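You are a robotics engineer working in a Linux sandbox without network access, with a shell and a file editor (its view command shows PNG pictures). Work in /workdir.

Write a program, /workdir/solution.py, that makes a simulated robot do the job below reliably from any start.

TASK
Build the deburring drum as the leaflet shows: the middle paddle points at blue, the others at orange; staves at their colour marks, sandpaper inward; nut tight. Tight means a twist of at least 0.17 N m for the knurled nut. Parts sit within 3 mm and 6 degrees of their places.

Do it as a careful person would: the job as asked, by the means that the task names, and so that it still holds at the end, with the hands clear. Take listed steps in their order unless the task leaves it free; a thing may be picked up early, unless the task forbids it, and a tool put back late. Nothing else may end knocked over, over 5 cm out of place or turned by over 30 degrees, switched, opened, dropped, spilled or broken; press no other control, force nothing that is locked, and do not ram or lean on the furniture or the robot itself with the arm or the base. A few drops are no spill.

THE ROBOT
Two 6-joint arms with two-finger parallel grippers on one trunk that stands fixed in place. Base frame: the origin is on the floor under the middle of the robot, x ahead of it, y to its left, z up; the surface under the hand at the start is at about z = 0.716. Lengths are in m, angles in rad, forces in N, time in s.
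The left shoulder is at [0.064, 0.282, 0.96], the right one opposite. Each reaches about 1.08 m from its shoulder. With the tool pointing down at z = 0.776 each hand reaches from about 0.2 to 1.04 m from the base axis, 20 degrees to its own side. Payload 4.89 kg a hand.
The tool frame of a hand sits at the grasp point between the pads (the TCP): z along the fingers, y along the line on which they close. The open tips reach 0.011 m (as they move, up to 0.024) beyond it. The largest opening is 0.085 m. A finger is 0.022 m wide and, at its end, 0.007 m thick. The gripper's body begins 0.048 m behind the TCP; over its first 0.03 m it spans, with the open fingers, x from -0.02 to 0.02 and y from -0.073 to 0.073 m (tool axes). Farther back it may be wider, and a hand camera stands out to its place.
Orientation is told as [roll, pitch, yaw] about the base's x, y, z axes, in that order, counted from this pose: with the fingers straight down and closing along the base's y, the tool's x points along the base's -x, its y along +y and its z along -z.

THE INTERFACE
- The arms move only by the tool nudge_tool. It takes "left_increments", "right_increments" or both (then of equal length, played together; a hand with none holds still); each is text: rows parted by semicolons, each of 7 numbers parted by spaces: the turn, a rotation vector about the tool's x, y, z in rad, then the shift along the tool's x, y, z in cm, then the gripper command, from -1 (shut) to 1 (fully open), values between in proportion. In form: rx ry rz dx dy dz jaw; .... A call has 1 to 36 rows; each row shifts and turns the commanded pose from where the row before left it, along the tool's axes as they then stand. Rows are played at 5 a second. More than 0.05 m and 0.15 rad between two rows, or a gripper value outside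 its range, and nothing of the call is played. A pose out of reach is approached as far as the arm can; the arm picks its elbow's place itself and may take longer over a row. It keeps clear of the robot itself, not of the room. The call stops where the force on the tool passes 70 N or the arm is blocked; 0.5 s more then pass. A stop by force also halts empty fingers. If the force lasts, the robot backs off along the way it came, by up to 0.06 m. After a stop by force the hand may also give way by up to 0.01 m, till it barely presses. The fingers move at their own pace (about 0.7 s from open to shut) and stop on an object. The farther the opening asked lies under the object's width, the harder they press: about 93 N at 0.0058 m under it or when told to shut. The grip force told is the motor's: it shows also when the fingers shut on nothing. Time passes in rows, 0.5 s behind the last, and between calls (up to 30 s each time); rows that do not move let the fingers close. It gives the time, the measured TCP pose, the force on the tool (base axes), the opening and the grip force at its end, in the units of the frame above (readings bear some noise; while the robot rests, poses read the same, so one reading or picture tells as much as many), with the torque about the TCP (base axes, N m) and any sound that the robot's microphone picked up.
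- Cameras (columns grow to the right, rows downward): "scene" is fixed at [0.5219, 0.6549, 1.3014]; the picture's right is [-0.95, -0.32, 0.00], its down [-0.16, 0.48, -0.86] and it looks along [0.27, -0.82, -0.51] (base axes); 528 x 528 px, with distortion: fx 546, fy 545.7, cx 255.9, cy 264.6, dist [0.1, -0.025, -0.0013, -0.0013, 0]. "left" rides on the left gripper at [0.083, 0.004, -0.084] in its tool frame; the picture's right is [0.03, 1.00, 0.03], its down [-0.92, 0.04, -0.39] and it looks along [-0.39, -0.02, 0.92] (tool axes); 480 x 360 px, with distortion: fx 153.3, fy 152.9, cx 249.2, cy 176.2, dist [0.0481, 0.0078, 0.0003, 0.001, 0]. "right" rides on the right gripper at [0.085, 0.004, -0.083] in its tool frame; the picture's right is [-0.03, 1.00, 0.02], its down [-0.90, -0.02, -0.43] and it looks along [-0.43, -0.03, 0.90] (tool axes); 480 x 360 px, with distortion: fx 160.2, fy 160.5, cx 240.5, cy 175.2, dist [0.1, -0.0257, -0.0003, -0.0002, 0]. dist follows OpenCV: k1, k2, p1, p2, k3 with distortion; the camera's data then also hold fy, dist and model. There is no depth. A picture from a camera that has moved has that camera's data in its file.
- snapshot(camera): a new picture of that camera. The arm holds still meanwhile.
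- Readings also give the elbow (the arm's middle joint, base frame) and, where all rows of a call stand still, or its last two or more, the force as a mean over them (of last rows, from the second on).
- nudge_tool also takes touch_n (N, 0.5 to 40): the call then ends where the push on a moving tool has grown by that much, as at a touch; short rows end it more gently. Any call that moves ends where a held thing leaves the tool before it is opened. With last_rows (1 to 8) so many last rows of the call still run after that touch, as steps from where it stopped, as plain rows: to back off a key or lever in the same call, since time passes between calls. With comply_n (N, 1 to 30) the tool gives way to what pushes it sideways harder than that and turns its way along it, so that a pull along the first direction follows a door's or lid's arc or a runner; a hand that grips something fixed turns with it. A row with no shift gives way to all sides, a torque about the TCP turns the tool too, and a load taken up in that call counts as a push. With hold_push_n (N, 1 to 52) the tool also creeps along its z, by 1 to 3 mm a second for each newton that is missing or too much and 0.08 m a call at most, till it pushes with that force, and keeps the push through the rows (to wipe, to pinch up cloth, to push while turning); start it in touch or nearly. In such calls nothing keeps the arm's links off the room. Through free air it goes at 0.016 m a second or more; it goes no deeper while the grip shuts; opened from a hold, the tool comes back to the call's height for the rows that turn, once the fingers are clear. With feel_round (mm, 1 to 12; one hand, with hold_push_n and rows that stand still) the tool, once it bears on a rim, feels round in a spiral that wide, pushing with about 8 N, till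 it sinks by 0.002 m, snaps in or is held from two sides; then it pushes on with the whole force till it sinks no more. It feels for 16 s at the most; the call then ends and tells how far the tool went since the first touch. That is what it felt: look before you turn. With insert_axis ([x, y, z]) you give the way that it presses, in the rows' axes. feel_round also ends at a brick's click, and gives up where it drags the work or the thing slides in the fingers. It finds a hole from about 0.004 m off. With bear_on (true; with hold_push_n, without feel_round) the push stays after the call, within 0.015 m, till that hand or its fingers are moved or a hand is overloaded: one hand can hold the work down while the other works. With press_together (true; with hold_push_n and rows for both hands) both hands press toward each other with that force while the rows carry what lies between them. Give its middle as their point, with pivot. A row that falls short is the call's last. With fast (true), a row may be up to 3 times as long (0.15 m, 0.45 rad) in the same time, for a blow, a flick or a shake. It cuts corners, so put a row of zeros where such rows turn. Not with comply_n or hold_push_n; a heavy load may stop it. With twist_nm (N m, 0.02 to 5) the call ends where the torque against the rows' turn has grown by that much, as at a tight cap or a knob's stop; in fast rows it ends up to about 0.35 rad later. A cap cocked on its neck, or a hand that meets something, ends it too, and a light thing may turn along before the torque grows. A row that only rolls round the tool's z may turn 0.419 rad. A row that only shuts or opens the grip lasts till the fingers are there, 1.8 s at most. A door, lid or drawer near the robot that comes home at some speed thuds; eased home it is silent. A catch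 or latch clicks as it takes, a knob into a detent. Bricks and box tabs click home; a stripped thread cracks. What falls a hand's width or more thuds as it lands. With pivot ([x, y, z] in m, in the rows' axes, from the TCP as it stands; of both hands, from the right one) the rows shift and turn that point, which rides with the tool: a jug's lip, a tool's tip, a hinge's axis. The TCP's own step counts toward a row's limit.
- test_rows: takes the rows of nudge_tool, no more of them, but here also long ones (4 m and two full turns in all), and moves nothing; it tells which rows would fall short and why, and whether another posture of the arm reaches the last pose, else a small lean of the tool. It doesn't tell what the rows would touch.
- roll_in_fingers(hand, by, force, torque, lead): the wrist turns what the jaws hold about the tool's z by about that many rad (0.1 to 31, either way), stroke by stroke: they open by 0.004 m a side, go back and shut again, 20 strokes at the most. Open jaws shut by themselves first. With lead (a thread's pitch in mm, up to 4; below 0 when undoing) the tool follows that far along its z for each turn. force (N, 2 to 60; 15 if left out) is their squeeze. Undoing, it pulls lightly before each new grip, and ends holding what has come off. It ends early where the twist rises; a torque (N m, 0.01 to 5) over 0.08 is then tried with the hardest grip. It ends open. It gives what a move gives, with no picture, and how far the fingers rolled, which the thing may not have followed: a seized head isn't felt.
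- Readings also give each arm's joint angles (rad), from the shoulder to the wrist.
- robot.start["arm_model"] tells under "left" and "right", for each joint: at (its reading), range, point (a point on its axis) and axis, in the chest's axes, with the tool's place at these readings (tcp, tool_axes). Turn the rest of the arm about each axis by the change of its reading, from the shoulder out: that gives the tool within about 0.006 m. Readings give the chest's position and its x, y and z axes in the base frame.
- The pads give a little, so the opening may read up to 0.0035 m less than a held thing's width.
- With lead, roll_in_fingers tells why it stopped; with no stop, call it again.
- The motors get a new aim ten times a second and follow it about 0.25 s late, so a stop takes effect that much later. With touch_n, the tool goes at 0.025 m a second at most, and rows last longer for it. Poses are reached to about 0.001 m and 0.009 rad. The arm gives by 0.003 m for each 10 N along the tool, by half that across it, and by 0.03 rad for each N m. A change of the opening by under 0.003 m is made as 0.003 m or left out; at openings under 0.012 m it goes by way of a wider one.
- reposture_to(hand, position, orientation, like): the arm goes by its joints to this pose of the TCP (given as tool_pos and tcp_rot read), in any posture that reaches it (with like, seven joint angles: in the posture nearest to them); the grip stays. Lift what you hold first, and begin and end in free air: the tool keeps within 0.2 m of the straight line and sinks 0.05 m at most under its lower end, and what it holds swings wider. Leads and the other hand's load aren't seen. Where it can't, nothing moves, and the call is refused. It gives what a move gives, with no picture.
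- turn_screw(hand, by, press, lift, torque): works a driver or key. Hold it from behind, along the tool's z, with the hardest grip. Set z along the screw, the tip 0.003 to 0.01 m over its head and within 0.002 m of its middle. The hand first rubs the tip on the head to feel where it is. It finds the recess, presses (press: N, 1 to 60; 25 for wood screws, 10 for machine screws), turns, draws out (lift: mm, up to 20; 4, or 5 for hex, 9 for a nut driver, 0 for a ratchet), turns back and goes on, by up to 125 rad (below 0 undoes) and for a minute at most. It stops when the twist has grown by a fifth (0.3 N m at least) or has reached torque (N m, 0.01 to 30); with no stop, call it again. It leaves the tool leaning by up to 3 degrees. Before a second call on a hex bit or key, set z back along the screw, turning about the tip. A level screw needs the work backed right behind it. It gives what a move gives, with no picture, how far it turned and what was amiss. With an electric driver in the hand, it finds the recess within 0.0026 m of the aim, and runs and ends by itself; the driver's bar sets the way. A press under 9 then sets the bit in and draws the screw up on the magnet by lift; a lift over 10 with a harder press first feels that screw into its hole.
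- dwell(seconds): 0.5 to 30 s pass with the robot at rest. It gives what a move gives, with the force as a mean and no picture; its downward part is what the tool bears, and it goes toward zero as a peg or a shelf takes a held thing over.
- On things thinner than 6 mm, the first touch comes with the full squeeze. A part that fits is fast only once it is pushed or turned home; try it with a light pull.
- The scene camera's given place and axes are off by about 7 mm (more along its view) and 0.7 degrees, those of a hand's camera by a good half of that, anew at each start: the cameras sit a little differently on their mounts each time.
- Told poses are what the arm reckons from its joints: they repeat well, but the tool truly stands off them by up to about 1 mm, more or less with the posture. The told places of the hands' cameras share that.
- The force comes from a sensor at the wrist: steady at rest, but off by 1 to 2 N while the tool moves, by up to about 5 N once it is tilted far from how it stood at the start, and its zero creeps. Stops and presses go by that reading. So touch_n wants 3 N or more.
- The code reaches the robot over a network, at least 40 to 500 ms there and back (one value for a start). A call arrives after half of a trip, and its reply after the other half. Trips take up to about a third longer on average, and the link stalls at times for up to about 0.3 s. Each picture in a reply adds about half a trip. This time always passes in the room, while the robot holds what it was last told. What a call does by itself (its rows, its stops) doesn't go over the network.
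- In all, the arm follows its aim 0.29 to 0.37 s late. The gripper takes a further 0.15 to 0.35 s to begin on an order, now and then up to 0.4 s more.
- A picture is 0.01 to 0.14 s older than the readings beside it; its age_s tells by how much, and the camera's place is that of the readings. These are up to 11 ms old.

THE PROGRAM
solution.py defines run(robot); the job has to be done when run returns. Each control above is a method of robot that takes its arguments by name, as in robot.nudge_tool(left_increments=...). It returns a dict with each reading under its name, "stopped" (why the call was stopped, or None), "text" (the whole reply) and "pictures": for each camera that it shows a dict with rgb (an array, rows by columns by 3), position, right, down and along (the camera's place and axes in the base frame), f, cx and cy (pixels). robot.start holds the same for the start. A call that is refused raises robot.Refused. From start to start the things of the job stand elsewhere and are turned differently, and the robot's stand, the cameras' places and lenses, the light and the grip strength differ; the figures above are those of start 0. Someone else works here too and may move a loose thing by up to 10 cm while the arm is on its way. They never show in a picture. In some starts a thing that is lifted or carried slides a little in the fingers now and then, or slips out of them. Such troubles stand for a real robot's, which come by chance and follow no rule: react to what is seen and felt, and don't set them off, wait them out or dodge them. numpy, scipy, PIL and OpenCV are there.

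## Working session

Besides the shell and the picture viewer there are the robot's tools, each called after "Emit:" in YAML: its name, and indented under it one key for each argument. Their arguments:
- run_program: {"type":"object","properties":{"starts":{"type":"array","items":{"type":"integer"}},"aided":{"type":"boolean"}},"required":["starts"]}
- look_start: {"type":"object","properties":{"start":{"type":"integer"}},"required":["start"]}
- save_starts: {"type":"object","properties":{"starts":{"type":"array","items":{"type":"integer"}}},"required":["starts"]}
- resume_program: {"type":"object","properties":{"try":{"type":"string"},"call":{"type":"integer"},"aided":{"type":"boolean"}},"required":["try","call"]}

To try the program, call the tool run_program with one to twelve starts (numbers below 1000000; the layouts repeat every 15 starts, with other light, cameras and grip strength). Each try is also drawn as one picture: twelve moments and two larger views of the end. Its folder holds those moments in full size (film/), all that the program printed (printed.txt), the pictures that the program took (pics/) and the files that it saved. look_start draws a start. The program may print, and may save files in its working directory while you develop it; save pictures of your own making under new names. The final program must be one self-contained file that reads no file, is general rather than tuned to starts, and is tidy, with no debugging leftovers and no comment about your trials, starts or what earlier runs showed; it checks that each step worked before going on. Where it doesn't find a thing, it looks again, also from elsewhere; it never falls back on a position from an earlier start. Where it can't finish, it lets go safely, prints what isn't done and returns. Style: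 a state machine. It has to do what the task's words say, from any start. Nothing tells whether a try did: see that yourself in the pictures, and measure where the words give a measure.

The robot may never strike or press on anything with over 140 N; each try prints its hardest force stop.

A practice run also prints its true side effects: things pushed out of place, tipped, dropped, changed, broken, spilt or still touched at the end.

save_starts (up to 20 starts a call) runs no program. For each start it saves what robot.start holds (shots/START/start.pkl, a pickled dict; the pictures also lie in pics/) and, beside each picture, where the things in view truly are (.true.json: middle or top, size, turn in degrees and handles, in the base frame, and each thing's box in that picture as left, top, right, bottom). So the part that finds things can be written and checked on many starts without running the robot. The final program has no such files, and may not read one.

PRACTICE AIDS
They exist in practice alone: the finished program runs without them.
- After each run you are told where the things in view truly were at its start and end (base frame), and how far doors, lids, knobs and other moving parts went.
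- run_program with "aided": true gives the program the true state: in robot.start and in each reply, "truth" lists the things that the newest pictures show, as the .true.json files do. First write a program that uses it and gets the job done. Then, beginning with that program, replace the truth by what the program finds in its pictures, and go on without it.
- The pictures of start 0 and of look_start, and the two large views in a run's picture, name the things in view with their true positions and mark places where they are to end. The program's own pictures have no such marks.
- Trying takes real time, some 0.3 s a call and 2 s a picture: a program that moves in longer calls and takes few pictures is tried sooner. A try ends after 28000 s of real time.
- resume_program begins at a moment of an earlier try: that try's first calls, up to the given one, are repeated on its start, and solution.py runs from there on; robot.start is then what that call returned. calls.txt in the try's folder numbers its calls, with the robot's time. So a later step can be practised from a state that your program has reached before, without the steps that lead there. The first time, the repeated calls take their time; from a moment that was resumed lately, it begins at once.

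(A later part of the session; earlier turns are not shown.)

```bash
cd /workdir && cat src/f_terrain.py src/g_arm.py src/h_bench.py
```

```text
# ----------------------------------------------------- what is in the way

MAP_CORNER = np.array([0.15, -0.96])
MAP_SIZE = np.array([1.2, 1.92])
CELL = 0.002


def map_points(cell):
    """The middles of the cells of a map of the work area, at height 0."""
    x, y = (MAP_CORNER[k] + (np.arange(round(MAP_SIZE[k] / cell)) + 0.5) * cell for k in (0, 1))
    return vector(x[:, None], y)


def map_value(image, points):
    cells = ((points[..., :2] - MAP_CORNER) / MAP_SIZE * image.shape).astype(int)
    cells = np.clip(cells, 0, np.array(image.shape) - 1)
    return image[cells[..., 0], cells[..., 1]]


def disk(cells):
    return cv2.getStructuringElement(cv2.MORPH_ELLIPSE, (2 * cells + 1,) * 2)


class Clutter:
    """An upper bound on the height of everything that is not a part of the drum.

    Space is free where some picture shows the bench top, or a known part, behind it.
    """

    CELL = 0.006
    LEVELS = np.array([250, 220, 190, 160, 135, 110, 90, 70, 55, 40, 30, 20, 10, 0]) * MM

    def __init__(self, bench_height):
        self.ground = map_points(self.CELL) + bench_height * UP
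        self.heights = np.full(self.ground.shape[:2], self.LEVELS[0], np.float32)
        self.bench = np.zeros(self.heights.shape, np.uint8)

    def carve(self, view, bodies):
        depth = 9 * np.float32(view.colours["bench"] > 0.5)
        depth = cv2.erode(depth, disk(1))
        known = np.zeros_like(depth)
        for corners in bodies:
            view.paint(known, corners, length(corners - view.eye).max() + 0.015)
        depth = np.maximum(depth, cv2.dilate(known, disk(5))) * view.free
        for level in self.LEVELS[::-1]:
            doubtful = self.heights > level + MM
            points = self.ground[doubtful] + level * UP
            clear = length(points - view.eye) < sample(depth, view.project(points), cv2.INTER_NEAREST)
            self.heights[doubtful] = np.where(clear, level, self.heights[doubtful])
        self.bench = cv2.morphologyEx(np.uint8(self.heights == 0), cv2.MORPH_OPEN, disk(2))

    def relief(self):
        """Heights above the bench top.

        There is nothing between the robot and the bench, and the only tall things are leaflets that lean back.
        """
        rows = np.arange(len(self.bench))[:, None]
        last_free = np.maximum.accumulate(rows * self.bench, 0)
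        heights = np.minimum(self.heights, 0.09 + 1.35 * self.CELL * (rows - last_free))
        return np.float32(np.where((last_free == 0) & (last_free[-1] > 0), 0, heights))


class Terrain:
    """Height maps of the bench.

    `parts` and `clutter` hold what stands on it; `easy` and `roomy` hold both, with a narrow and a wide margin.
    """

    def __init__(self, bench_height, clutter, bodies, floor):
        size = tuple(np.round(MAP_SIZE / CELL).astype(int)[::-1])
        others = cv2.resize(clutter.relief(), size, interpolation=cv2.INTER_NEAREST)
        parts = np.zeros_like(others)
        for corners in sorted(bodies, key=lambda corners: corners[:, 2].max()):
            cells = ((corners[:, :2] - MAP_CORNER) / CELL - 0.5)[:, ::-1]
            outline = cv2.convexHull(np.round(16 * cells).astype(np.int32))
            cv2.fillConvexPoly(parts, outline, float(corners[:, 2].max() - bench_height), shift=4)
        self.height, self.relief = bench_height, np.maximum(parts, others)
        self.parts = bench_height + cv2.dilate(parts, disk(1)) + 0.0005
        self.clutter = bench_height + others
        self.easy = bench_height + cv2.dilate(self.relief + np.float32(0.01) * (parts > 0.14), disk(3))
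        self.roomy = bench_height + np.maximum(cv2.dilate(self.relief, disk(8)) + 0.016, floor)


def lift_needed(heights, points):
    """How far each set of points has to rise to be above a height map."""
    return (map_value(heights, points) - points[..., 2]).max(-1)


# ---------------------------------------------------------------- the arms

ROWS_A_CALL = 36
TOUCH = 4.5
GIVE = MM * np.array([0.15, 0.15, 0.4])


def resample(path, shares):
    """Poses at fractional indices of a path."""
    index = np.arange(len(path))
    turns = Slerp(index, Rotation.from_matrix(path[:, :3, :3]))(shares)
    return pose(turns.as_matrix(), np.transpose([np.interp(shares, index, path[:, k, 3]) for k in range(3)]))


def paced(path, step):
    """A path cut into legs of rows; each leg starts and ends gently and fits into one call."""
    path = np.asarray(path)
    moves = inverse(path[:-1]) @ path[1:]
    cost = np.maximum(length(moves[:, :3, 3]) / step, length(rotvec(moves)) / 0.14) + 1e-9
    clock = np.r_[0, np.cumsum(cost)]
    marks = np.linspace(0, clock[-1], int(clock[-1] / (ROWS_A_CALL - 4)) + 2)
    legs = []
    for begin, end in zip(marks, marks[1:]):
        pace = np.r_[0.3, np.ones(int(end - begin) + 1), 0.3] if end - begin > 0.3 else np.ones(1)
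        times = begin + (end - begin) * np.cumsum(pace) / pace.sum()
        legs.append(resample(path, np.interp(times, clock, np.arange(len(path)))))
    return legs


class Arm:
    """One arm: its readings, its commanded pose and the ways in which it moves."""

    def __init__(self, robot, side):
        self.robot, self.side = robot, side
        self.linkage = Linkage(robot.start, side)
        self.read(robot.start)
        self.aim, self.jaws = self.tool, WIDEST
        self.camera = Camera(robot.start["pictures"][side], self.tool)
        self.load = np.zeros((0, 3))
        self.skins = {}
        self.outward = 1 if side == "left" else -1
        self.rest = self.linkage.tool(np.array([0.7 * self.outward, 0.33, 0.33, 0, 0, 0]))

    # Readings and calls

    def read(self, reply):
        angles = Rotation.from_euler("xyz", reply[self.side + "_tcp_rot"])
        self.tool = pose(angles.as_matrix(), reply[self.side + "_tool_pos"]) @ FINGERS_DOWN
        self.gap = reply[self.side + "_grip_width"]
        self.force = np.array(reply[self.side + "_force"])
        self.twist = reply[self.side + "_moment"][2]

    def look(self):
        return View(self.robot.snapshot(camera=self.side)["pictures"][self.side], self.camera, self.gap)

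    def send(self, poses, **options):
        """Sends the poses as the rows of one call and returns why it was stopped, if it was."""
        steps = inverse(np.concatenate([self.aim[None], poses[:-1]])) @ poses
        rows = np.c_[rotvec(steps), 100 * steps[:, :3, 3], np.full(len(steps), 2 * self.jaws / WIDEST - 1)]
        options[self.side + "_increments"] = "; ".join(" ".join(f"{v:.6f}" for v in row) for row in rows)
        reply = self.robot.nudge_tool(**options)
        self.read(reply)
        return reply["stopped"] or ""

    def play(self, poses, **options):
        """Moves through the poses in one call and tells whether a touch ended it."""
        stop = self.send(poses, **options)
        if "as was asked" in stop:
            line = resample(np.concatenate([self.aim[None], poses]), np.linspace(0, len(poses), 20 * len(poses)))
            self.aim = line[length(line[:, :3, 3] - self.tool[:3, 3]).argmin()]
            return True
        miss = inverse(poses[-1]) @ self.tool
        if stop or length(miss[:3, 3]) > 0.005 + length(GIVE * self.force) or length(rotvec(miss)) > 0.04:
            self.aim = self.tool
            raise Trouble(stop.split(";")[0] or f"the {self.side} arm did not get there")
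        self.aim = resample(np.stack([poses[-1], self.tool]), [0.25 if len(poses) > 3 else 0])[0]
        return False

    def press(self, force, turns=(0, 0), **options):
        """Presses straight down while the hand rolls through `turns`, eases off and returns why it stopped."""
        unloaded = self.force
        stop = self.send(self.aim @ turn(z=turns), hold_push_n=force, **options)
        self.aim = self.tool
        for _ in range(4):
            if not stop and (self.force - unloaded)[2] > 2:
                self.aim = shift(*GIVE * (unloaded - self.force)) @ self.tool
                self.settle(self.tool)
        return stop

    def settle(self, goal):
        """Goes to a pose nearby while something may hold the hand back, and takes over where it ends up."""
        self.send(goal[None])
        moved = inverse(goal) @ self.tool
        self.aim = goal if length(moved[:3, 3]) < 0.002 and length(rotvec(moved)) < 0.015 else self.tool

    def follow(self, legs, **options):
        """Plays legs of rows, as many in a call as fit."""
        while legs:
            count = np.searchsorted(np.cumsum([len(leg) for leg in legs]), ROWS_A_CALL, "right")
            if self.play(np.concatenate(legs[:count]), **options):
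                return True
            legs = legs[count:]
        return False

    def slide(self, goal, step=0.02, **options):
        """Moves along a straight line."""
        return self.follow(paced([self.aim, goal], step), **options)

    def grip(self, gap):
        self.jaws = min(gap, WIDEST)
        self.settle(self.aim)

    def holds(self, width):
        """Shuts the fingers and tells whether they close on a thing of this width."""
        self.grip(0)
        return abs(self.gap - width) < 0.004

    # Keeping clear of things

    def skin(self, gap):
        key = round(gap / 0.002)
        if key not in self.skins:
            self.skins[key] = hand_skin(min(key * 0.002, WIDEST), self.camera.mount[:3, 3])
        return self.skins[key]

    def hull(self, tools, skin):
        """Points on the hand and under the wrist, for each tool pose."""
        underside = np.vstack([regular(0.046, 8) - 0.065 * UP, -0.075 * UP])
        wrist = self.linkage.knuckles(self.linkage.posture(tools))[:, :, None] + underside
        return np.concatenate([carry(tools, skin), wrist.reshape(len(tools), -1, 3)], 1)

    def lift_needed(self, heights, tools, skin):
        return lift_needed(heights, self.hull(tools, skin))

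    def raised(self, terrain, tools, skin):
        """The tool poses, each lifted to where it is well clear of everything."""
        return shift(z=np.maximum(self.lift_needed(terrain.roomy, tools, skin), 0)) @ tools

    def slack(self, tools):
        return self.linkage.slack(self.linkage.posture(tools))

    def within_reach(self, tools):
        """The tool poses, drawn in toward the shoulder where they are too far out."""
        posture = self.linkage.posture(tools)
        farthest = np.sqrt((self.linkage.span - 0.006) ** 2 - posture[:, 2] ** 2)
        most_roll = self.linkage.most_roll - 0.04
        posture[:, 1] = np.minimum(posture[:, 1], farthest)
        posture[:, 5] = np.clip(posture[:, 5], -most_roll, most_roll)
        return self.linkage.tool(posture)

    def direct_way(self, start, goal):
        """Poses from start to goal; a load goes straight and stays as level as the ends allow."""
        ends = self.linkage.posture(np.stack([start, goal]))
        share = np.linspace(0, 1, 70)
        if not len(self.load):
            return self.linkage.tool(np.linspace(*ends, len(share)))
        rough = (ends[1] - ends[0])[[0, 5]].sum()
        sideways = turn(z=np.pi / 2)
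        spin = rough + wrap(yaw_of(goal @ sideways) - yaw_of(start @ sideways) - rough)
        path = turn(z=spin * share) @ resample(np.stack([start, turn(z=-spin) @ goal]), share)
        path[:, :3, 3] = np.linspace(start[:3, 3], goal[:3, 3], len(share))
        return path

    def travel(self, goal, terrain, gap=None):
        """Goes straight up till the hand is clear, across over everything, and feels its way straight down.

        The fingers are set to `gap` before the way down.
        """
        skin = np.vstack([self.skin(self.gap), self.load if gap is None else self.skin(gap)])
        up, down = self.raised(terrain, np.stack([self.aim, goal]), skin)
        path = self.within_reach(self.direct_way(up, down))
        index = np.arange(len(path))
        for _ in range(8):
            lift = self.lift_needed(terrain.roomy, path, skin)
            if lift.max() < MM:
                break
            hump = (lift - 0.005 * abs(index[:, None] - index)).max(1)
            path = self.within_reach(shift(z=np.maximum(hump, 0)) @ path)
        rise, fall = (self.within_reach(resample(np.stack(ends), np.linspace(0, 1, 12)))
                      for ends in ((self.aim, up), (down, goal)))
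        stages = [([self.aim, *rise, path[0]], 0.025), (path, 0.04), ([path[-1], fall[0]], 0.025)]
        self.follow([leg for poses, step in stages for leg in paced(poses, step)])
        if gap not in (None, self.jaws):
            self.grip(gap)
        if down[2, 3] > goal[2, 3] and self.follow(paced(fall, 0.005), touch_n=TOUCH):
            raise Trouble(f"the {self.side} hand met something on its way down")

    def wound_up(self, position):
        """The pose with the fingers straight down at a position from which the hand can roll farthest clockwise."""
        tool = shift(*position) @ FINGERS_DOWN
        return tool @ turn(z=self.linkage.posture(tool)[5] - self.linkage.most_roll + 0.15)

    def viewpoint(self, terrain, target, distance, slant=(0, 0), roll=None):
        """A free pose whose camera sees the target about as asked.

        `slant` is the level part of the direction from the target to the camera.
        """
        bearing, zenith, spin, away = grid(np.arange(12) * 30 * DEG, np.array([3, 17, 31, 45]) * DEG,
                                           np.arange(12) * 30 * DEG, distance * np.array([1, 1.2, 1.5, 1.9]))
        gaze = shift(*target) @ turn(z=bearing) @ turn(y=zenith) @ turn(z=spin) @ shift(z=away)
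        tools = gaze @ FINGERS_DOWN @ turn(y=10 * DEG) @ shift(*-self.camera.mount[:3, 3])
        posture = self.linkage.posture(tools)
        roll, weight = (self.linkage.posture(self.aim)[5], 0.05) if roll is None else (roll, 0.4)
        cost = length(gaze[:, :2, 2] - slant) + 0.8 * np.log(away / distance) + weight * abs(posture[:, 5] - roll)
        order, skin = np.argsort(cost), np.vstack([self.skin(self.gap), self.load])
        order = order[self.linkage.slack(posture[order]) > 0.005]
        for batch in np.array_split(order, len(order) // 40 + 1):
            clear = batch[self.lift_needed(terrain.roomy, tools[batch], skin) < -0.01]
            if len(clear):
                return tools[clear[0]]
        raise Trouble(f"the {self.side} camera can't get a view")


# ------------------------------------------------------- what is on the bench

FITS = 0.55


def clearest(views, thing, scene, most=3):
    """The views that show a thing best: near, from above and unhidden."""
    top = thing.points(thing.kind.corners[thing.kind.corners[:, 2] > 0])
    usable = [view for view in views if length(view.eye - thing.position) < 0.55
              and unit(view.eye - thing.position)[2] > 0.5 and in_sight(view, top, scene).mean() > 0.6]
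    return sorted(usable, key=lambda view: length(view.eye - thing.position) ** 2 / (view.eye - thing.position)[2])[:most]


def tint(view, points, scene):
    """How much redder than blue a view shows the points, or None if it shows too few of them."""
    seen = in_sight(view, points, scene)
    if seen.mean() < 0.5:
        return None
    return np.median(np.log(sample(view.rgb, view.project(points[seen])) + 8) @ (1, 0, -1))


class Bench:
    """What is known of the bench: its height, the parts on it and what else is in the way."""

    def __init__(self):
        self.height, self.size = TOLD_HEIGHT, 1.0
        self.stock, self.missing, self.held = [], [], None
        self.clutter = Clutter(self.height)

    @property
    def things(self):
        """The things that rest at known places."""
        return [thing for thing in self.stock if (thing.holder or thing) not in self.missing + [self.held]]

    def expect_parts(self):
        """Lists the loose parts and the full rack as things to be looked for."""
        kinds = (RACK, DISC, PULLEY, PADDLE, PADDLE, PADDLE, BEARING, NUT)
        self.missing = [Thing(kind, np.eye(4), self.size) for kind in kinds]
        self.stock += self.missing + [Thing(STAVE, slot, self.size, holder=self.missing[0]) for slot in RACK_SLOTS]

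    def all(self, kind):
        return [thing for thing in self.things if thing.kind is kind]

    def group(self, thing):
        """A thing and all that it holds."""
        return [thing] + [other for other in self.stock if other.holder is thing]

    def bodies(self, without=()):
        return [body for thing in self.things if thing not in without for body in thing.bodies()]

    def terrain(self, without=(), floor=0.04):
        return Terrain(self.height, self.clutter, self.bodies(without), floor)

    def carve(self, views):
        self.clutter = Clutter(self.height)
        for view in views:
            self.clutter.carve(view, self.bodies())

    def spot_base(self, views):
        """The base roughly where the views show it, before the cameras are calibrated."""
        for _, where in TopView(views, self.height).sightings(BASE.zones, self.size, [0], 5):
            base = Thing(BASE, where, self.size)
            for view in clearest(views, base, [], 2):
                share, outline = outline_of_base(view, base)
                if share > 0.7:
                    return Thing(BASE, shift(*(base.position + outline.lead.position)[:2] / 2, self.height), self.size)
        return None

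    def calibrate_on_base(self, base, views):
        """The first calibration, from the base alone."""
        outlines = [outline for share, outline in (outline_of_base(view, base) for view in views) if share > 0.7]
        if any(sum(outline.view.camera is view.camera for outline in outlines) < 4 for view in views):
            raise Trouble("too few pictures show the base where it was")
        base.put(shift(*base.position) @ turn(z=yaw_of(outlines[0].lead.pose)))
        for outline in outlines:
            turned = yaw_of(outline.lead.pose) - yaw_of(base.pose)
            outline.local, outline.lead = carry(turn(z=turned - wrap(turned, 60 * DEG)), outline.local), base
        calibration = Calibration([outline.view for outline in outlines], [base])
        for spread in (20, 5, 2, 1, 1):
            calibration.improve(outlines, spread)
        self.calibrate(calibration.views)
        self.turn_to_orange(base, calibration.views)

    def calibrate(self, views):
        calibration = Calibration(views, self.things)
        for reach in (1.5, 1, 1):
            calibration.improve([Outline(view, self.group(thing), self.things).match(reach)
                                 for thing in calibration.places
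                                 for view in clearest(views, thing, [], len(views))], 0.7 * reach)
        self.height, self.size = self.things[0].position[2], self.things[0].size

    def fit(self, thing, views, radius=0.0, spread=ON_THE_BENCH):
        """Fits a loose thing, with what it holds, to the views and returns their support."""
        group, height = self.group(thing), thing.position[2]
        if radius:
            sweep(views, group, self.things, nearby(radius), thing.kind.trial_yaws)
        share = refine(views, group, self.things, spread)
        thing.put(shift(z=height - thing.position[2]) @ thing.pose)
        return share

    def still_there(self, thing, views, spread=ON_THE_BENCH):
        """Fits a loose thing to new views and tells whether it is about where it was."""
        before = thing.local
        share = self.fit(thing, views, spread=spread)
        if share < 0.7:
            first, thing.local = (share, thing.local), before
            second = self.fit(thing, views, 0.008, spread) - 0.1, thing.local
            share, thing.local = max(first, second, key=lambda fit: fit[0])
        dbg_fit(self, "locate", views[0], self.group(thing), share, before)  #DBG
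        if share < 0.5:
            thing.local = before
        return share >= 0.5

    def measure_seated(self, thing, view):
        """The pose at which a view shows a part that has been put on the base."""
        scene, fits = [other for other in self.things if other is not thing], []
        spread = (0.5 * MM, 0.5 * MM, MM, 0, 0, 8 * DEG * (thing.kind.folds != ROUND))
        spread = (MM, MM, MM, 3 * DEG, DEG, DEG) if thing.kind is STAVE else spread
        for swept in (False, True):
            trial = Thing(thing.kind, thing.pose, thing.size)
            if swept:
                sweep([view], [trial], scene, vector(z=MM * np.arange(10)), thing.kind.slips)
            fits.append((refine([view], [trial], scene, spread, trial.pose) - 0.08 * swept, trial.pose))
        share, where = max(fits, key=lambda fit: fit[0])
        dbg_fit(self, "seated", view, [Thing(thing.kind, where, thing.size)], share, thing.pose)  #DBG
        return where if share > 0.45 else thing.pose

    def review(self, views):
        """Fits the loose things to new views and lists those as missing that are no longer there."""
        for thing in [thing for thing in self.things if thing.holder is None]:
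            best = clearest(views, thing, [other for other in self.things if other not in self.group(thing)])
            if best and not self.still_there(thing, best):
                self.missing.append(thing)

    def search(self, thing, top_view):
        """Looks for a missing thing wherever nothing else is known to be, and tells whether it is found."""
        kind, last, fits = thing.kind, thing.pose, []
        others = [other for other in self.things if other is not thing and other.holder is not thing]
        yaws = np.arange(0, 360 / kind.folds, 8) * DEG if kind.folds < 6 else [yaw_of(last)]
        self.missing.remove(thing)
        for score, where in top_view.sightings(kind.zones, self.size, yaws, 14):
            thing.put(where)
            if score > 0.25 and all(length(o.position - thing.position) > 0.7 * o.kind.radius for o in others):
                views = clearest(top_view.views, thing, others)
                share = self.fit(thing, views, 0.004 + 0.08 * kind.radius) if views else 0
                fits += [(score * share, thing.pose)] if share > FITS else []
        if not fits:
            thing.put(last)
            self.missing.append(thing)
            return False
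        thing.put(max(fits, key=lambda fit: fit[0])[1])
        if kind is BASE:
            self.turn_to_orange(thing, top_view.views)
        turned = yaw_of(thing.pose) - yaw_of(last)
        thing.put(spun(thing.pose, wrap(turned, 2 * np.pi / (3 if kind is BASE else kind.folds)) - turned))
        return True

    def turn_to_orange(self, base, views):
        """Turns the model of the base so that its x axis points at an orange mark."""
        votes = 0
        for view, (k, mark) in itertools.product(views, enumerate(around(MARK_AREA, 6))):
            votes += (-1) ** k * (tint(view, base.points(mark), self.things) or 0)
        if votes < 0:
            base.put(spun(base.pose, 60 * DEG))

    def read_stave(self, stave, views):
        """Sets a stave's colour and turns its model's y toward the sandpaper. Returns how sure that is."""
        warmth = sureness = 0
        for view, face in itertools.product(views, (1, -1)):
            strips = [stave.points(strip * (1, face, 1)) for strip in STAVE_STRIPS]
            end, middle = (tint(view, strip, self.things) for strip in strips)
            way = view.eye - strips[1].mean(0)
            fineness = face * (way @ stave.pose[:3, 1]) / length(way) ** 2
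            if end is not None and middle is not None and fineness > 0.9 and abs(end) > 0.3:
                warmth += fineness * end
                sureness += fineness * face * np.clip((0.65 - middle / end) / 0.25, -1, 1)
        stave.colour = "orange" if warmth > 0 else "blue"
        if sureness < 0:
            stave.local = stave.local @ turn(z=np.pi)
        return abs(sureness)
```

```bash
cd /workdir && cat src/i_plan.py
```

```text
# ---------------------------------------------------------------- planning

@dataclasses.dataclass(eq=False)
class Seat:
    """A place for a part: a pose on a holder at its middle size, or on the bench if there is no holder.

    `depth` is how far above the seat the part first meets what guides it in.
    """
    kind: Kind
    local: np.ndarray
    holder: Thing = None
    depth: float = 0.0
    colour: str = None
    name: str = ""
    part: Thing = None
    tries: int = 0
    askew: bool = False

    @property
    def pose(self):
        return self.local if self.holder is None else self.holder.seat(self.local)


SLOT_DEPTH = (PLATE_TOP - SLOT_FLOOR) * MM
NUT_TRAVEL = 7.5 * MM


def leaflet(base):
    """The steps of the leaflet in their order, each as the seats that it fills."""
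    def on_spindle(kind, height, name, yaw=0):
        return [Seat(kind, shift(z=height * MM) @ turn(z=yaw * DEG), base, (SPINDLE_TOP - height) * MM, name=name)]

    def in_slots(colour, first):
        slot = shift(SLOT_RADIUS * MM, 0, SLOT_FLOOR * MM) @ turn(z=90 * DEG)
        return [Seat(STAVE, turn(z=yaw * DEG) @ slot, base, SLOT_DEPTH, colour, colour + " stave")
                for yaw in range(first, 360, 120)]

    return [on_spindle(PADDLE, 20, "lower paddle"), on_spindle(PADDLE, 41, "middle paddle", yaw=60),
            on_spindle(PADDLE, 62, "upper paddle"), in_slots("orange", 0), in_slots("blue", 60),
            on_spindle(DISC, 85.5, "end disc"), on_spindle(BEARING, 113, "bearing"),
            on_spindle(PULLEY, 122, "pulley"), on_spindle(NUT, 146, "nut")]


def nut_grip(base):
    """Where the TCP is when the fingers turn the nut, clear of the pulley."""
    return base.position + (base.size * 0.144 + fingertip(0.03)) * UP


@dataclasses.dataclass(eq=False)
class Grasp:
    """The hand's pose in the frame of a part, the part's width there, and what speaks against it.

    `spread` is how far the part may sit off in the fingers, along and about its own axes.
    """
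    tool: np.ndarray
    width: float
    cost: float
    spread: tuple


def pinch(yaw, lean, low, width, spread, offset=None):
    """A grasp round a part's z axis, with the pads' lowest corner at height `low`.

    That corner lies on the axis, unless `offset` tells where the middle of the fingertips does.
    """
    hand = leaning(0, lean * DEG)
    middle, corner = carry(hand, vector([0, -np.sign(lean) * HALF_PAD], 0, fingertip(width)))
    along = offset if offset is not None else (middle - corner)[0] * min(abs(lean) / 35, 1)
    tool = turn(z=yaw * DEG) @ shift(along - middle[0], 0, low - corner[2]) @ hand
    return Grasp(tool, width, (lean / (60 if lean > 0 else 35)) ** 2, spread)


@functools.lru_cache(maxsize=None)
def grasps(kind, size):
    """The ways to take a part of this kind that is standing."""
    mm, shifts = size * MM, (0.6 * MM, 0.6 * MM, 0.3 * MM)
    if kind is STAVE:
        return [pinch(yaw, side * lean, 70.5 * mm, 6 * mm, (0.5 * MM, 0, 0, 0, 0, 0), offset * MM)
                for yaw in (0, 180) for side in (1, -1)
                for lean, offset in ((20, 2), (25, 3), (30, 0), (38, -3), (46, -7))]
    if kind is PADDLE:
        return [pinch(yaw, lean, (8.5 if abs(lean) > 30 else 12.5) * mm, 25.4 * mm, shifts + (0, 0, 4 * DEG))
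                for yaw in (0, 60) for lean in (0, 20, -20, 35, -35, -42, 45, 52, 58, 64)]
    yaws, low, width = {BASE: ((30,), 108 * mm, 12 * mm), DISC: ((30,), 15.5 * mm, 29.4 * mm),
                        BEARING: ((0,), 1.8 * MM, 31.8 * mm), PULLEY: ((0, 20, 40), 2 * MM, 51 * mm),
                        NUT: ((0,), 4 * MM, 29.6 * mm)}[kind]
    return [pinch(yaw, lean, low, width, shifts + (0, 0, 0)) for yaw in yaws for lean in (0, 15, -15, 30, -30, 45, -40)]


def reach_cost(arm, tools):
    """What speaks against the arm's posture at each of the tool poses."""
    posture = arm.linkage.posture(tools)
    slack = arm.linkage.slack(posture)
    cost = (2 * np.exp(-abs(slack) / 0.012) + 0.2 * posture[..., 4] ** 2
            + ramp(abs(posture[..., 5]), arm.linkage.most_roll - 0.3, arm.linkage.most_roll))
    return np.where(slack > 0, cost, np.inf)


def pose_costs(arm, terrain, tools, gap, rise):
    """What speaks against each of the tool poses, from which the hand has to rise straight."""
    cost = np.maximum(reach_cost(arm, tools), reach_cost(arm, shift(z=rise) @ tools))
    near = np.isfinite(cost)
    if near.any():
        points = arm.hull(tools[near], arm.skin(gap))
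        parts, clutter, easy = (lift_needed(heights, points)
                                for heights in (terrain.parts, terrain.clutter, terrain.easy))
        risk = 1.0 * (easy > 0) + (clutter > 0) * (2 + 200 * clutter)
        cost[near] += np.where((parts > 0) | (clutter > 0.04), np.inf, risk)
    return cost


@dataclasses.dataclass(eq=False)
class Move:
    """One part taken to one seat; `taken` and `left` are the part's symmetries at the two ends."""
    cost: float
    arm: Arm = None
    thing: Thing = None
    seat: Seat = None
    grasp: Grasp = None
    taken: np.ndarray = None
    left: np.ndarray = None

    @property
    def depth(self):
        return self.thing.size * self.seat.depth

    def pinched(self, where):
        """The point between the fingertips when the thing is at this pose."""
        return (where @ self.taken @ self.grasp.tool @ shift(z=fingertip(self.grasp.width) - 0.004))[:3, 3]


def cheapest(moves):
    return min(moves, key=lambda move: move.cost, default=Move(np.inf))


GAP_TO_TAKE, GAP_TO_LEAVE = 0.014, 0.008
OUT_OF_REACH, RELAY = 50, 2.5


class Planner:
    """Chooses the arm, the grasp and the seat for the next part."""

    def __init__(self, bench, arms):
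        self.bench, self.arms = bench, arms
        self.area = cv2.convexHull(np.float32(np.vstack(bench.bodies())[:, :2]))

    def ends(self, thing, where, terrain, gap, rise):
        """Costs of holding a thing at a pose, by arm, grasp and symmetry."""
        ways = grasps(thing.kind, thing.size)
        tools = where @ thing.symmetries @ np.array([grasp.tool for grasp in ways])[:, None]
        return np.array([pose_costs(arm, terrain, tools, ways[0].width + gap, rise) for arm in self.arms])

    @staticmethod
    def awkwardness(thing):
        return np.array([grasp.cost for grasp in grasps(thing.kind, thing.size)])[:, None]

    def takes(self, thing):
        terrain = self.bench.terrain(self.bench.group(thing))
        return self.ends(thing, thing.pose, terrain, GAP_TO_TAKE, 0.05) + self.awkwardness(thing)

    def leaves(self, thing, seat, terrain):
        rise = 0.1 if thing.kind is STAVE else seat.depth + 0.025
        return self.ends(thing, seat.pose, terrain, GAP_TO_LEAVE, rise)

    def wrench_costs(self, base):
        """What speaks against turning the nut, for each arm."""
        tools = shift(*nut_grip(base)) @ shift(z=[0, 0.03]) @ FINGERS_DOWN
        return np.array([reach_cost(arm, tools).max() for arm in self.arms])

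    def joined(self, thing, seat, takes, leaves):
        total = takes.min(2) + leaves.min(2)
        best = np.unravel_index(total.argmin(), total.shape)
        taken, left = thing.symmetries[[takes[best].argmin(), leaves[best].argmin()]]
        return Move(total[best], self.arms[best[0]], thing, seat, grasps(thing.kind, thing.size)[best[1]], taken, left)

    def matched(self, takes, seats):
        """The direct moves that together fill the seats best; `takes` holds the loose things' costs."""
        terrain, example = self.bench.terrain(takes if len(takes) == 1 else ()), next(iter(takes))
        leaves = [self.leaves(example, seat, terrain) for seat in seats]
        moves = [[self.joined(thing, seat, takes[thing], costs) if thing.colour == seat.colour else Move(np.inf)
                  for seat, costs in zip(seats, leaves)] for thing in takes]
        pairs = linear_sum_assignment([[min(move.cost, OUT_OF_REACH) for move in row] for row in moves])
        return [moves[row][column] for row, column in zip(*pairs)]

    def free_spots(self, thing, terrain, margin):
        """Places among the parts where the bench has room for a thing, and how much room is left."""
        free = (terrain.relief == 0) & (cv2.resize(self.bench.clutter.bench, terrain.relief.shape[::-1]) > 0)
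        room = CELL * cv2.distanceTransform(np.uint8(free), cv2.DIST_L2, 5) - thing.size * thing.kind.radius
        spots = map_points(0.015).reshape(-1, 3) + self.bench.height * UP
        spots = spots[map_value(room, spots) > margin]
        spots = spots[[cv2.pointPolygonTest(self.area, tuple(spot[:2]), True) > 0.015 for spot in spots]]
        return spots, map_value(room, spots)

    def parking(self, thing, terrain):
        """Seats in which a thing can be put down for a while."""
        if thing.kind is STAVE:
            rack = self.bench.all(RACK)[0]
            others = [stave.position for stave in self.bench.all(STAVE) if stave is not thing]
            return [Seat(STAVE, slot @ turn(z=yaw), rack, SLOT_DEPTH) for slot in RACK_SLOTS for yaw in (0, np.pi)
                    if length(rack.seat(slot)[:3, 3] - others).min() > 0.01]
        spots, room = self.free_spots(thing, terrain, 0.01)
        far = np.max([length((spots - arm.linkage.root)[:, :2]) for arm in self.arms], 0)
        order = np.argsort(np.maximum(far, 0.84) - np.minimum(room, 0.05) + 0.05 * length(spots - thing.position))
        return [Seat(thing.kind, shift(*spot) @ turn(z=share * 2 * np.pi / thing.kind.folds))
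                for spot in spots[order[:18:3]] for share in (0, 0.25)]

    def relay(self, thing, takes, seats):
        """The move to a parking place from which a new grasp gets the thing to one of the seats."""
        terrain, moves = self.bench.terrain([thing]), []
        leaves = np.min([self.leaves(thing, seat, terrain) for seat in seats], 0) + self.awkwardness(thing)
        for stop in self.parking(thing, terrain):
            there = self.ends(thing, stop.pose, terrain, GAP_TO_TAKE, 0.05)
            moves.append(self.joined(thing, stop, takes, np.maximum(there, self.leaves(thing, stop, terrain))))
            moves[-1].cost += RELAY + min(self.joined(thing, stop, there, leaves).cost, OUT_OF_REACH)
        return cheapest(moves)

    def best_move(self, takes, seats):
        """The best move toward filling these seats, which belong to one step."""
        move = cheapest(self.matched(takes, seats))
        if move.cost > RELAY + 1.5:
            thing = min(takes, key=lambda thing: takes[thing].min())
            move = cheapest([move, self.relay(thing, takes[thing], seats)])
        return move

    def next_move(self, seats, placed):
        return self.best_move({thing: self.takes(thing) for thing in self.bench.all(seats[0].kind)
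                               if thing not in placed and thing.colour == seats[0].colour}, seats)

    def onward_move(self, move, seats, must_regrip):
        """A new goal for the thing that is in the hand."""
        thing = move.thing
        takes = np.where([[[arm is move.arm and grasp is move.grasp and np.allclose(taken, move.taken)
                            for taken in thing.symmetries] for grasp in grasps(thing.kind, thing.size)]
                          for arm in self.arms], 0, np.inf)
        return self.relay(thing, takes, seats) if must_regrip else self.best_move({thing: takes}, seats)

    def base_move(self, base, seats):
        """The move that draws the base to where the staves and the nut can be put on; None if it doesn't pay."""
        takes = {stave: self.takes(stave) for stave in self.bench.all(STAVE) if stave.holder is not base}
        slots = [seat for seat in seats if seat.kind is STAVE]
        home, terrain = base.pose, self.bench.terrain(self.bench.group(base))

        def outlook(spot):
            base.put(pose(home[:3, :3], spot))
            costs = [move.cost for move in (self.matched(takes, slots) if takes and slots else ())]
            costs.append(self.wrench_costs(base).min())
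            base.put(home)
            return np.minimum(costs, OUT_OF_REACH).sum()

        now, lifts, moves = outlook(base.position), self.takes(base), []
        spots, room = self.free_spots(base, terrain, 0.008)
        near = np.argsort(length(spots - base.position))[:160]
        for index in near[::len(near) // 50 + 1] if now > 1.3 * len(slots) + 2 else ():
            site = Seat(BASE, pose(home[:3, :3], spots[index]))
            same_turn = lifts + self.leaves(base, site, terrain)
            moves.append(self.joined(base, site, same_turn / 2, same_turn / 2))
            moves[-1].cost += (RELAY + outlook(spots[index]) + 25 * length(spots[index] - base.position)
                               + ramp(room[index], 0.02, 0.008))
        return cheapest(moves) if cheapest(moves).cost < now else None
```

```bash
cd /workdir && cat src/j_job.py
```

```text
# ------------------------------------------------------------------ the job

class State(enum.Enum):
    SURVEY = enum.auto()
    CALIBRATE = enum.auto()
    FIND = enum.auto()
    READ_STAVES = enum.auto()
    CHOOSE = enum.auto()
    APPROACH = enum.auto()
    GRASP = enum.auto()
    CARRY = enum.auto()
    INSERT = enum.auto()
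    RELEASE = enum.auto()
    CHECK = enum.auto()
    TIGHTEN = enum.auto()
    RECOVER = enum.auto()
    LEAVE = enum.auto()
    DONE = enum.auto()


MOST_TROUBLES, MOST_MOVES, MOST_TRIES = 7, 45, 3
ABOVE_PARTS, ABOVE_STAVES = 0.19, 0.125
LOOKOUTS = [(0.88, 0.13), (0.88, -0.13), (0.8, -0.35), (0.62, -0.15), (0.65, 0.15), (0.85, 0.38), (1.0, 0.0)]
NUDGE, PUSH, HOLD_DOWN = 10, 12, 32
SNUG, TIGHT = 0.07, 0.27
PAST_THE_RIM = {PADDLE: 0.014, STAVE: 0.009, DISC: 0.005, BEARING: 0.01, PULLEY: 0.008, NUT: 0.004}
MOST_OFFSET, MOST_TURN = 0.004, 3.5 * DEG


def standoff(tool):
    """The pose from which the camera has a clear view of where the fingers are at this pose."""
    return shift(z=0.03) @ tool @ shift(z=-0.03)


class Job:
    """The state machine; each state is a method that returns the next state.

    `hold` is the tool's pose in the frame of the thing in the hand, or None while the hands are empty;
    `troubles` counts what has gone wrong since a part was last put on.
    """

    def __init__(self, robot):
        self.robot, self.bench = robot, Bench()
        self.arms = [Arm(robot, side) for side in SIDES]
        self.out = set(self.arms)
        self.views = [View(robot.start["pictures"][arm.side], arm.camera, arm.gap) for arm in self.arms]
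        self.base = self.planner = self.move = self.hold = None
        self.steps, self.base_sited, self.nut_tight = [], False, False
        self.troubles = self.moves = 0

    def run(self):
        state = State.SURVEY
        while state is not State.DONE:
            try:
                dbg_state(self, state)  #DBG
                state = getattr(self, state.name.lower())()
            except (Trouble, self.robot.Refused) as trouble:
                print(f"{state.name}: {trouble}")
                dbg("TROUBLE", trouble)  #DBG
                self.troubles += 1
                if state is State.LEAVE:
                    break
                state = State.RECOVER if self.troubles < MOST_TROUBLES else State.LEAVE
        self.report()

    # Helpers

    def use(self, arm):
        """Sends the other arm out of the way."""
        for other in self.out - {arm}:
            other.travel(other.rest, self.bench.terrain(floor=ABOVE_PARTS))
        self.out = {arm}

    def nearest_arm(self, position):
        return min(self.arms, key=lambda arm: length(position - arm.linkage.root) - 0.1 * (arm in self.out))

    def look_at(self, arm, target, distance, slant=(0, 0), roll=None):
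        """Takes a picture of a place; a hand that holds something does so itself."""
        arm = arm if self.hold is None else self.move.arm
        self.use(arm)
        terrain = self.bench.terrain(floor=ABOVE_PARTS if self.base not in self.bench.things else ABOVE_STAVES)
        arm.travel(arm.viewpoint(terrain, target, distance, slant, roll), terrain)
        self.views.append(self.past_load(arm.look()))
        if self.planner is None:
            self.bench.clutter.carve(self.views[-1], [])
        return self.views[-1]

    def past_load(self, view):
        """The view without what the held thing covers."""
        if self.hold is None:
            return view
        self.move.thing.put(view.tool @ inverse(self.hold))
        return view.behind([body for thing in self.bench.group(self.move.thing) for body in thing.bodies()])

    def open_seats(self):
        """The seats that are still empty, step by step."""
        steps = [[seat for seat in step if seat.part is None] for step in self.steps]
        return [step for step in steps if step]

    def locate(self, thing, view, spread=ON_THE_BENCH):
        """Fits a loose thing to a new view; raises Trouble if it isn't about where it was."""
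        if not self.bench.still_there(thing, [view], spread):
            raise Trouble(f"the {thing} is not where it was")

    def measure_hold(self, view, drops, spread):
        """Fits the thing in the hand, which may have turned and sunk by any of the `drops`, to a view.

        How far it has sunk shows too weakly to be kept; that is left to touch.
        """
        thing, group, scene = self.move.thing, self.bench.group(self.move.thing), self.bench.things
        expected, fits = view.tool @ inverse(self.hold), []
        for swept in (False, True):
            thing.put(expected)
            if swept:
                sweep([view], group, scene, vector(z=-drops), thing.kind.slips if spread[5] else [0])
            sunk = expected[2, 3] - thing.position[2]
            share = refine([view], group, scene, spread, pose(thing.pose[:3, :3], self.move.pinched(thing.pose)))
            fits.append((share - 0.08 * swept, shift(z=sunk) @ thing.pose))
        share, where = max(fits, key=lambda fit: fit[0])
        thing.put(where if share > 0.4 else expected)
        dbg_fit(self, "held", view, [thing], share, expected)  #DBG
        self.hold = inverse(thing.pose) @ view.tool

    def target(self):
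        """The tool pose at which the held thing sits in its seat."""
        move = self.move
        return move.seat.pose @ move.left @ inverse(move.taken) @ self.hold

    def peek(self, holder, view):
        """A view of the holder: this one, or one from a little aside if the held thing hides too much."""
        def shown(motion):
            return len(Outline(view.moved(motion), self.bench.group(holder), self.bench.things).points)

        if shown(np.eye(4)) >= 60:
            return view
        arm, hover = self.move.arm, self.move.arm.aim
        asides = shift(*np.vstack([regular(0.07, 12), regular(0.12, 12)]).T) @ shift(z=0.01)
        lift = arm.lift_needed(self.bench.terrain().roomy, asides @ hover, np.vstack([arm.skin(arm.gap), arm.load]))
        arm.slide(max(asides[(arm.slack(asides @ hover) > 0) & (lift < 0)], key=shown, default=np.eye(4)) @ hover)
        view = self.past_load(arm.look())
        arm.slide(hover)
        return view

    def lower(self, touch=NUDGE):
        """Feels straight down and returns how far above its target the hand stops."""
        arm, goal, depth = self.move.arm, self.target(), self.move.depth
        high = arm.aim[2, 3] - goal[2, 3]
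        heights = np.minimum([high, depth + 0.012, max(depth - 0.026, 0.012), 0.012, -0.012], high)
        stops = shift(z=heights - high) @ arm.aim
        arm.follow([leg for k, step in enumerate((0.005, 0.0015, 0.004, 0.0012))
                    for leg in paced(stops[k:k + 2], step)], touch_n=touch)
        dbg("try high %.1f" % ((arm.tool[2, 3] - goal[2, 3]) / MM), (arm.tool - goal)[:2, 3] / MM, arm.force)  #DBG
        return arm.tool[2, 3] - goal[2, 3]

    def line_up(self, aside=0.0):
        """Moves the held thing level till it is over its seat, or this far outward of that."""
        arm, goal = self.move.arm, self.target()
        outward = -self.move.seat.pose[:2, 1] if self.move.thing.kind is STAVE else goal[:2, 1]
        arm.slide(shift(*aside * outward, arm.aim[2, 3] - goal[2, 3]) @ goal, 0.003)

    def sound_out(self):
        """Touches the rim beside the opening with the held thing, to learn how far it has sunk in the fingers."""
        arm = self.move.arm
        clear = shift(z=self.move.depth + 0.018) @ self.target()
        arm.slide(shift(z=clear[2, 3] - arm.aim[2, 3]) @ arm.aim, 0.004)
        self.line_up(0.009)
        sunk = self.lower(TOUCH) - self.move.depth
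        dbg("NOTE sunk %.1f" % (sunk / MM))  #DBG
        arm.slide(shift(z=clear[2, 3] - arm.aim[2, 3]) @ arm.aim, 0.004)
        self.hold = self.hold @ shift(*np.clip(sunk, 0, 0.015) * clear[2, :3])
        self.line_up()

    def let_go(self):
        arm = self.move.arm
        self.hold, self.bench.held, arm.load = None, None, np.zeros((0, 3))
        arm.grip(max(arm.gap, self.move.grasp.width) + GAP_TO_LEAVE)

    def back_off(self, arm):
        """Lifts the open hand off a part and looks down at it."""
        arm.slide(shift(z=0.025) @ arm.aim, 0.005)
        arm.slide(arm.within_reach(shift(z=[0.03]) @ arm.aim)[0], 0.01)
        return arm.look()

    def inspect(self, seat, view):
        """Measures how a part sits in its seat on the base and notes whether that will do."""
        where = self.bench.measure_seated(seat.part, view)
        off = inverse(seat.pose) @ where
        seat.askew = length(off[:3, 3]) > MOST_OFFSET or length(rotvec(off)) > MOST_TURN
        if seat.askew:
            seat.part.put(seat.local @ off, seat.holder)
            dbg("NOTE askew", seat.name)  #DBG

    # States

    def survey(self):
        """Finds the base from high above."""
        self.bench.stock, self.bench.missing, self.base = [], [], None
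        self.bench.carve(self.views)
        self.views = [] if self.troubles else self.views
        for x, y in LOOKOUTS:
            arm = self.arms[y < 0]
            self.look_at(arm, vector(x, y, self.bench.height), 0.38, (-0.2, 0), 2.6 * arm.outward)
            self.base = self.bench.spot_base(self.views)
            if self.base:
                self.bench.stock = [self.base]
                return State.CALIBRATE
        raise Trouble("the base is nowhere to be seen")

    def calibrate(self):
        """Looks at the base from all round with both cameras."""
        middle = self.base.position + PLATE_TOP * MM * UP
        for arm in self.arms:
            ahead = unit((middle - arm.linkage.root)[:2])
            aside = arm.outward * ahead @ [[0, 1], [-1, 0]]
            for x, y, distance, slant, roll in (
                    (0, 0.18, 0.34, 0.2 * aside, 2.4), (0, 0, 0.27, 0.55 * aside, 1.3), (0, 0, 0.25, -0.65 * ahead, 0),
                    (0, 0, 0.27, -0.5 * aside - 0.1 * ahead, -1.3), (0, 0, 0.26, 0.1 * ahead, -2.6),
                    (-0.1, 0.2, 0.27, -0.3 * ahead, -1.5)):
                self.look_at(arm, middle + (x, arm.outward * y, 0), distance, slant, arm.outward * roll)
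        self.bench.calibrate_on_base(self.base, self.views)
        self.bench.expect_parts()
        self.steps = leaflet(self.base)
        return State.FIND

    def find(self):
        """Finds the loose parts, with more pictures if some are missing."""
        bench = self.bench
        for x, y in LOOKOUTS:
            top_view = TopView(self.views, bench.height)
            if all([bench.search(thing, top_view) for thing in list(bench.missing)]):
                return State.CHOOSE if self.planner else State.READ_STAVES
            self.look_at(self.arms[y < 0], vector(x, y, bench.height), 0.28)
        raise Trouble("not found: " + ", ".join(map(str, bench.missing)))

    def read_staves(self):
        """Looks at the staves from both sides to tell their colours and sandpaper faces."""
        bench, rack = self.bench, self.bench.all(RACK)[0]
        middle = rack.position + 0.07 * UP
        for slant in ((0, 0.55), (0, -0.55), (0.3, 0.45), (-0.3, -0.45), (-0.3, 0.45), (0.3, -0.45)):
            self.locate(rack, self.look_at(self.nearest_arm(middle), middle, 0.22, rack.pose[:2, :2] @ slant))
            sureness = min([bench.read_stave(stave, self.views) for stave in bench.all(STAVE)])
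            if sureness > 3 and sum(stave.colour == "blue" for stave in bench.all(STAVE)) == 3:
                bench.calibrate(self.views)
                bench.carve(self.views)
                self.planner = Planner(bench, self.arms)
                return State.CHOOSE
        raise Trouble("the staves' faces can't be told apart")

    def choose(self):
        """Plans the next move in the leaflet's order."""
        self.views, steps, self.moves = [], self.open_seats(), self.moves + 1
        if self.nut_tight or self.moves > MOST_MOVES:
            return State.LEAVE
        if not steps:
            return State.TIGHTEN
        if self.hold is not None:
            if self.move.thing is not self.base:
                move = self.planner.onward_move(self.move, steps[0], self.troubles > 1)
                self.move = move if move.cost < np.inf else self.move
            return State.CARRY
        move = self.planner.next_move(steps[0], [seat.part for step in self.steps for seat in step])
        if move.cost > OUT_OF_REACH or (steps[0][0].kind is STAVE and not self.base_sited):
            self.base_sited = steps[0][0].kind is not PADDLE
            move = self.planner.base_move(self.base, sum(steps, [])) or move
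        if move.cost > OUT_OF_REACH and move.thing is not self.base:
            raise Trouble(f"there is no way to put the {steps[0][0].name} on")
        self.move = move
        return State.APPROACH

    def approach(self):
        """Brings the open hand near the thing and looks where exactly it lies."""
        move, arm, thing = self.move, self.move.arm, self.move.thing
        self.use(arm)
        arm.travel(standoff(thing.pose @ move.taken @ move.grasp.tool), self.bench.terrain(),
                   move.grasp.width + GAP_TO_TAKE)
        self.locate(thing.holder or thing, arm.look())
        return State.GRASP

    def grasp(self):
        """Closes the fingers on the thing, measures how it sits in them and lifts it."""
        move, arm, thing = self.move, self.move.arm, self.move.thing
        planned = move.taken @ move.grasp.tool
        goal = thing.pose @ planned
        if arm.follow(paced([arm.aim, shift(z=0.025) @ goal], 0.005) + paced([shift(z=0.025) @ goal, goal], 0.003),
                      touch_n=TOUCH) and arm.tool[2, 3] > goal[2, 3] + 0.002:
            raise Trouble(f"the fingers met something above the {thing}")
        if not arm.holds(move.grasp.width):
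            raise Trouble(f"the fingers did not close on the {thing}")
        self.hold, self.bench.held = planned @ shift(*(inverse(goal) @ arm.tool)[:3, 3] * (1, 0, 1)), thing
        self.measure_hold(arm.look(), np.zeros(1), move.grasp.spread)
        arm.load = carry(inverse(arm.tool), np.vstack(thing.bodies() + [thing.position]))
        arm.slide(shift(z=0.03) @ arm.aim, 0.006)
        return State.CARRY

    def carry(self):
        """Takes the thing to just above its seat and looks at both."""
        move, arm, thing, holder = self.move, self.move.arm, self.move.thing, self.move.seat.holder
        above = 0.1 if thing.kind is STAVE else move.depth + 0.018
        arm.travel(shift(z=above) @ self.target(), self.bench.terrain())
        view = arm.look()
        self.measure_hold(view, MM * np.arange(12), np.multiply(move.grasp.spread, [0.3] * 3 + [1] * 3))
        if holder:
            self.locate(holder, self.peek(holder, self.past_load(view)), (2 * MM, 2 * MM, 0.3 * MM, 0, 0, 3 * DEG))
        return State.INSERT

    def insert(self):
        """Lowers the thing by touch, feeling round for the opening where it catches."""
        move, arm, thing = self.move, self.move.arm, self.move.thing
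        self.line_up()
        high, past_the_rim = self.lower(), PAST_THE_RIM[thing.kind] if move.seat.holder else 0.015
        if move.seat.holder and past_the_rim < high < 0.025:
            self.sound_out()
            high = self.lower()
        for reach in (3, 3, 5):
            if move.seat.holder and high > past_the_rim:
                arm.press(PUSH, feel_round=reach, insert_axis=list(-arm.aim[2, :3]))
                dbg("felt", (arm.tool - self.target())[:3, 3] / MM, arm.force)  #DBG
                if not arm.holds(move.grasp.width):
                    raise Trouble(f"the {thing} slipped out of the fingers")
                high = self.lower()
        if not -0.008 < high <= past_the_rim:
            raise Trouble(f"the {thing} does not come to rest in its seat")
        return State.RELEASE

    def release(self):
        seat = self.move.seat
        self.move.thing.put(seat.local, seat.holder)
        seat.part, seat.tries = self.move.thing, seat.tries + 1
        self.let_go()
        return State.CHECK

    def check(self):
        """Looks whether the thing sits as it should, and has it put in anew if it doesn't."""
        seat, thing, view = self.move.seat, self.move.thing, self.back_off(self.move.arm)
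        self.locate(seat.holder or thing, view)
        if seat.holder is self.base:
            self.troubles = 0
            self.inspect(seat, view)
        if seat.askew and seat.tries < MOST_TRIES:
            move = self.planner.matched({thing: self.planner.takes(thing)}, [seat])[0]
            if move.cost < np.inf:
                self.move, seat.part = move, None
                return State.APPROACH
        return State.CHOOSE

    def tighten(self):
        """Runs the nut down stroke by stroke, then tightens it while pressing the base onto the bench."""
        seat = self.steps[-1][0]
        width, sunk = grasps(NUT, self.base.size)[0].width, shift(z=-NUT_TRAVEL)
        arm = self.arms[self.planner.wrench_costs(self.base).argmin()]
        self.use(arm)
        arm.travel(standoff(arm.wound_up(nut_grip(self.base))), self.bench.terrain(), width + GAP_TO_TAKE)
        self.locate(self.base, arm.look())
        start, push = arm.wound_up(nut_grip(self.base)), TOUCH
        if arm.slide(start, 0.004, touch_n=TOUCH):
            raise Trouble("the fingers met something above the nut")
        for stroke in range(20):
            if not arm.holds(width):
                raise Trouble("the fingers did not close on the nut")
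            firm = push > TOUCH
            turns = np.arange(0, 2 * arm.linkage.most_roll - 0.3, 0.08 if firm else 0.3)
            stop = arm.press(push, np.r_[np.zeros(5 if firm else 1), turns][:ROWS_A_CALL], twist_nm=TIGHT if firm else SNUG)
            dbg("stroke", stroke, push, stop[30:50], arm.twist, arm.force, (arm.tool - start)[:3, 3] / MM)  #DBG
            dbg_look(self, arm)  #DBG
            self.nut_tight = firm and "torque grew" in stop
            arm.grip(width + GAP_TO_TAKE)
            if self.nut_tight:
                seat.local = seat.part.local = sunk @ seat.local
                view = self.back_off(arm)
                self.bench.fit(self.base, [view], 0.008)
                self.inspect(seat, view)
                return State.LEAVE
            if stop or firm or stroke > 10:
                push = np.clip(push + 3, HOLD_DOWN, 50)
            arm.play(start @ turn(z=np.linspace(np.ptp(arm.linkage.posture(np.stack([start, arm.aim]))[:, 5]), 0, 17)))
        raise Trouble("the nut does not get tight")

    def recover(self):
        """Backs off, with the thing if it is still in the hand, and looks again where everything is."""
        if self.move is None:
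            self.planner = None
            return State.SURVEY
        arm, thing, bench = next(iter(self.out)), self.move.thing, self.bench
        if self.hold is not None and not arm.holds(self.move.grasp.width):
            thing.put(arm.tool @ inverse(self.hold))
            bench.missing.append(thing)
            self.let_go()
        elif self.hold is None and arm.jaws == 0:
            arm.grip(arm.gap + GAP_TO_LEAVE)
        self.views, spot = [], vector(*arm.tool[:2, 3], bench.height)
        self.look_at(arm, spot, 0.3)
        self.look_at(arm, spot, 0.25, (-0.5, 0))
        if thing.kind is STAVE and thing in bench.missing:  #DBG
            self.look_at(arm, spot, 0.25, (-0.1, 0.5))  #DBG
            self.look_at(arm, spot, 0.25, (-0.1, -0.5))  #DBG
        bench.review(self.views)
        dbg("missing", [str(thing) for thing in bench.missing])  #DBG
        return State.FIND

    def leave(self):
        """Sets down what is still held and takes both hands away."""
        if self.hold is not None:
            arm = self.move.arm
            arm.slide(shift(z=self.bench.height - arm.aim[2, 3]) @ arm.aim, 0.003, touch_n=TOUCH)
            self.let_go()
        for arm in self.out:
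            if arm.jaws == 0:
                arm.grip(arm.gap + GAP_TO_LEAVE)
        self.use(None)
        return State.DONE

    def report(self):
        seats = sum(self.steps, [])
        faults = [f"the {seat.name} is not on" for seat in seats if seat.part is None]
        faults += [f"the {seat.name} may sit off its place" for seat in seats if seat.part and seat.askew]
        faults += [] if self.nut_tight else ["the nut is not tight"]
        if not seats:
            print("Not done: nothing is built, because the parts were not found.")
        else:
            print("Not done: " + "; ".join(faults) + "." if faults else "The drum is built and its nut is tight.")


def run(robot):
    robot = record(robot)  #DBG
    Job(robot).run()
    print(' ' * 3000)  #DBG
```

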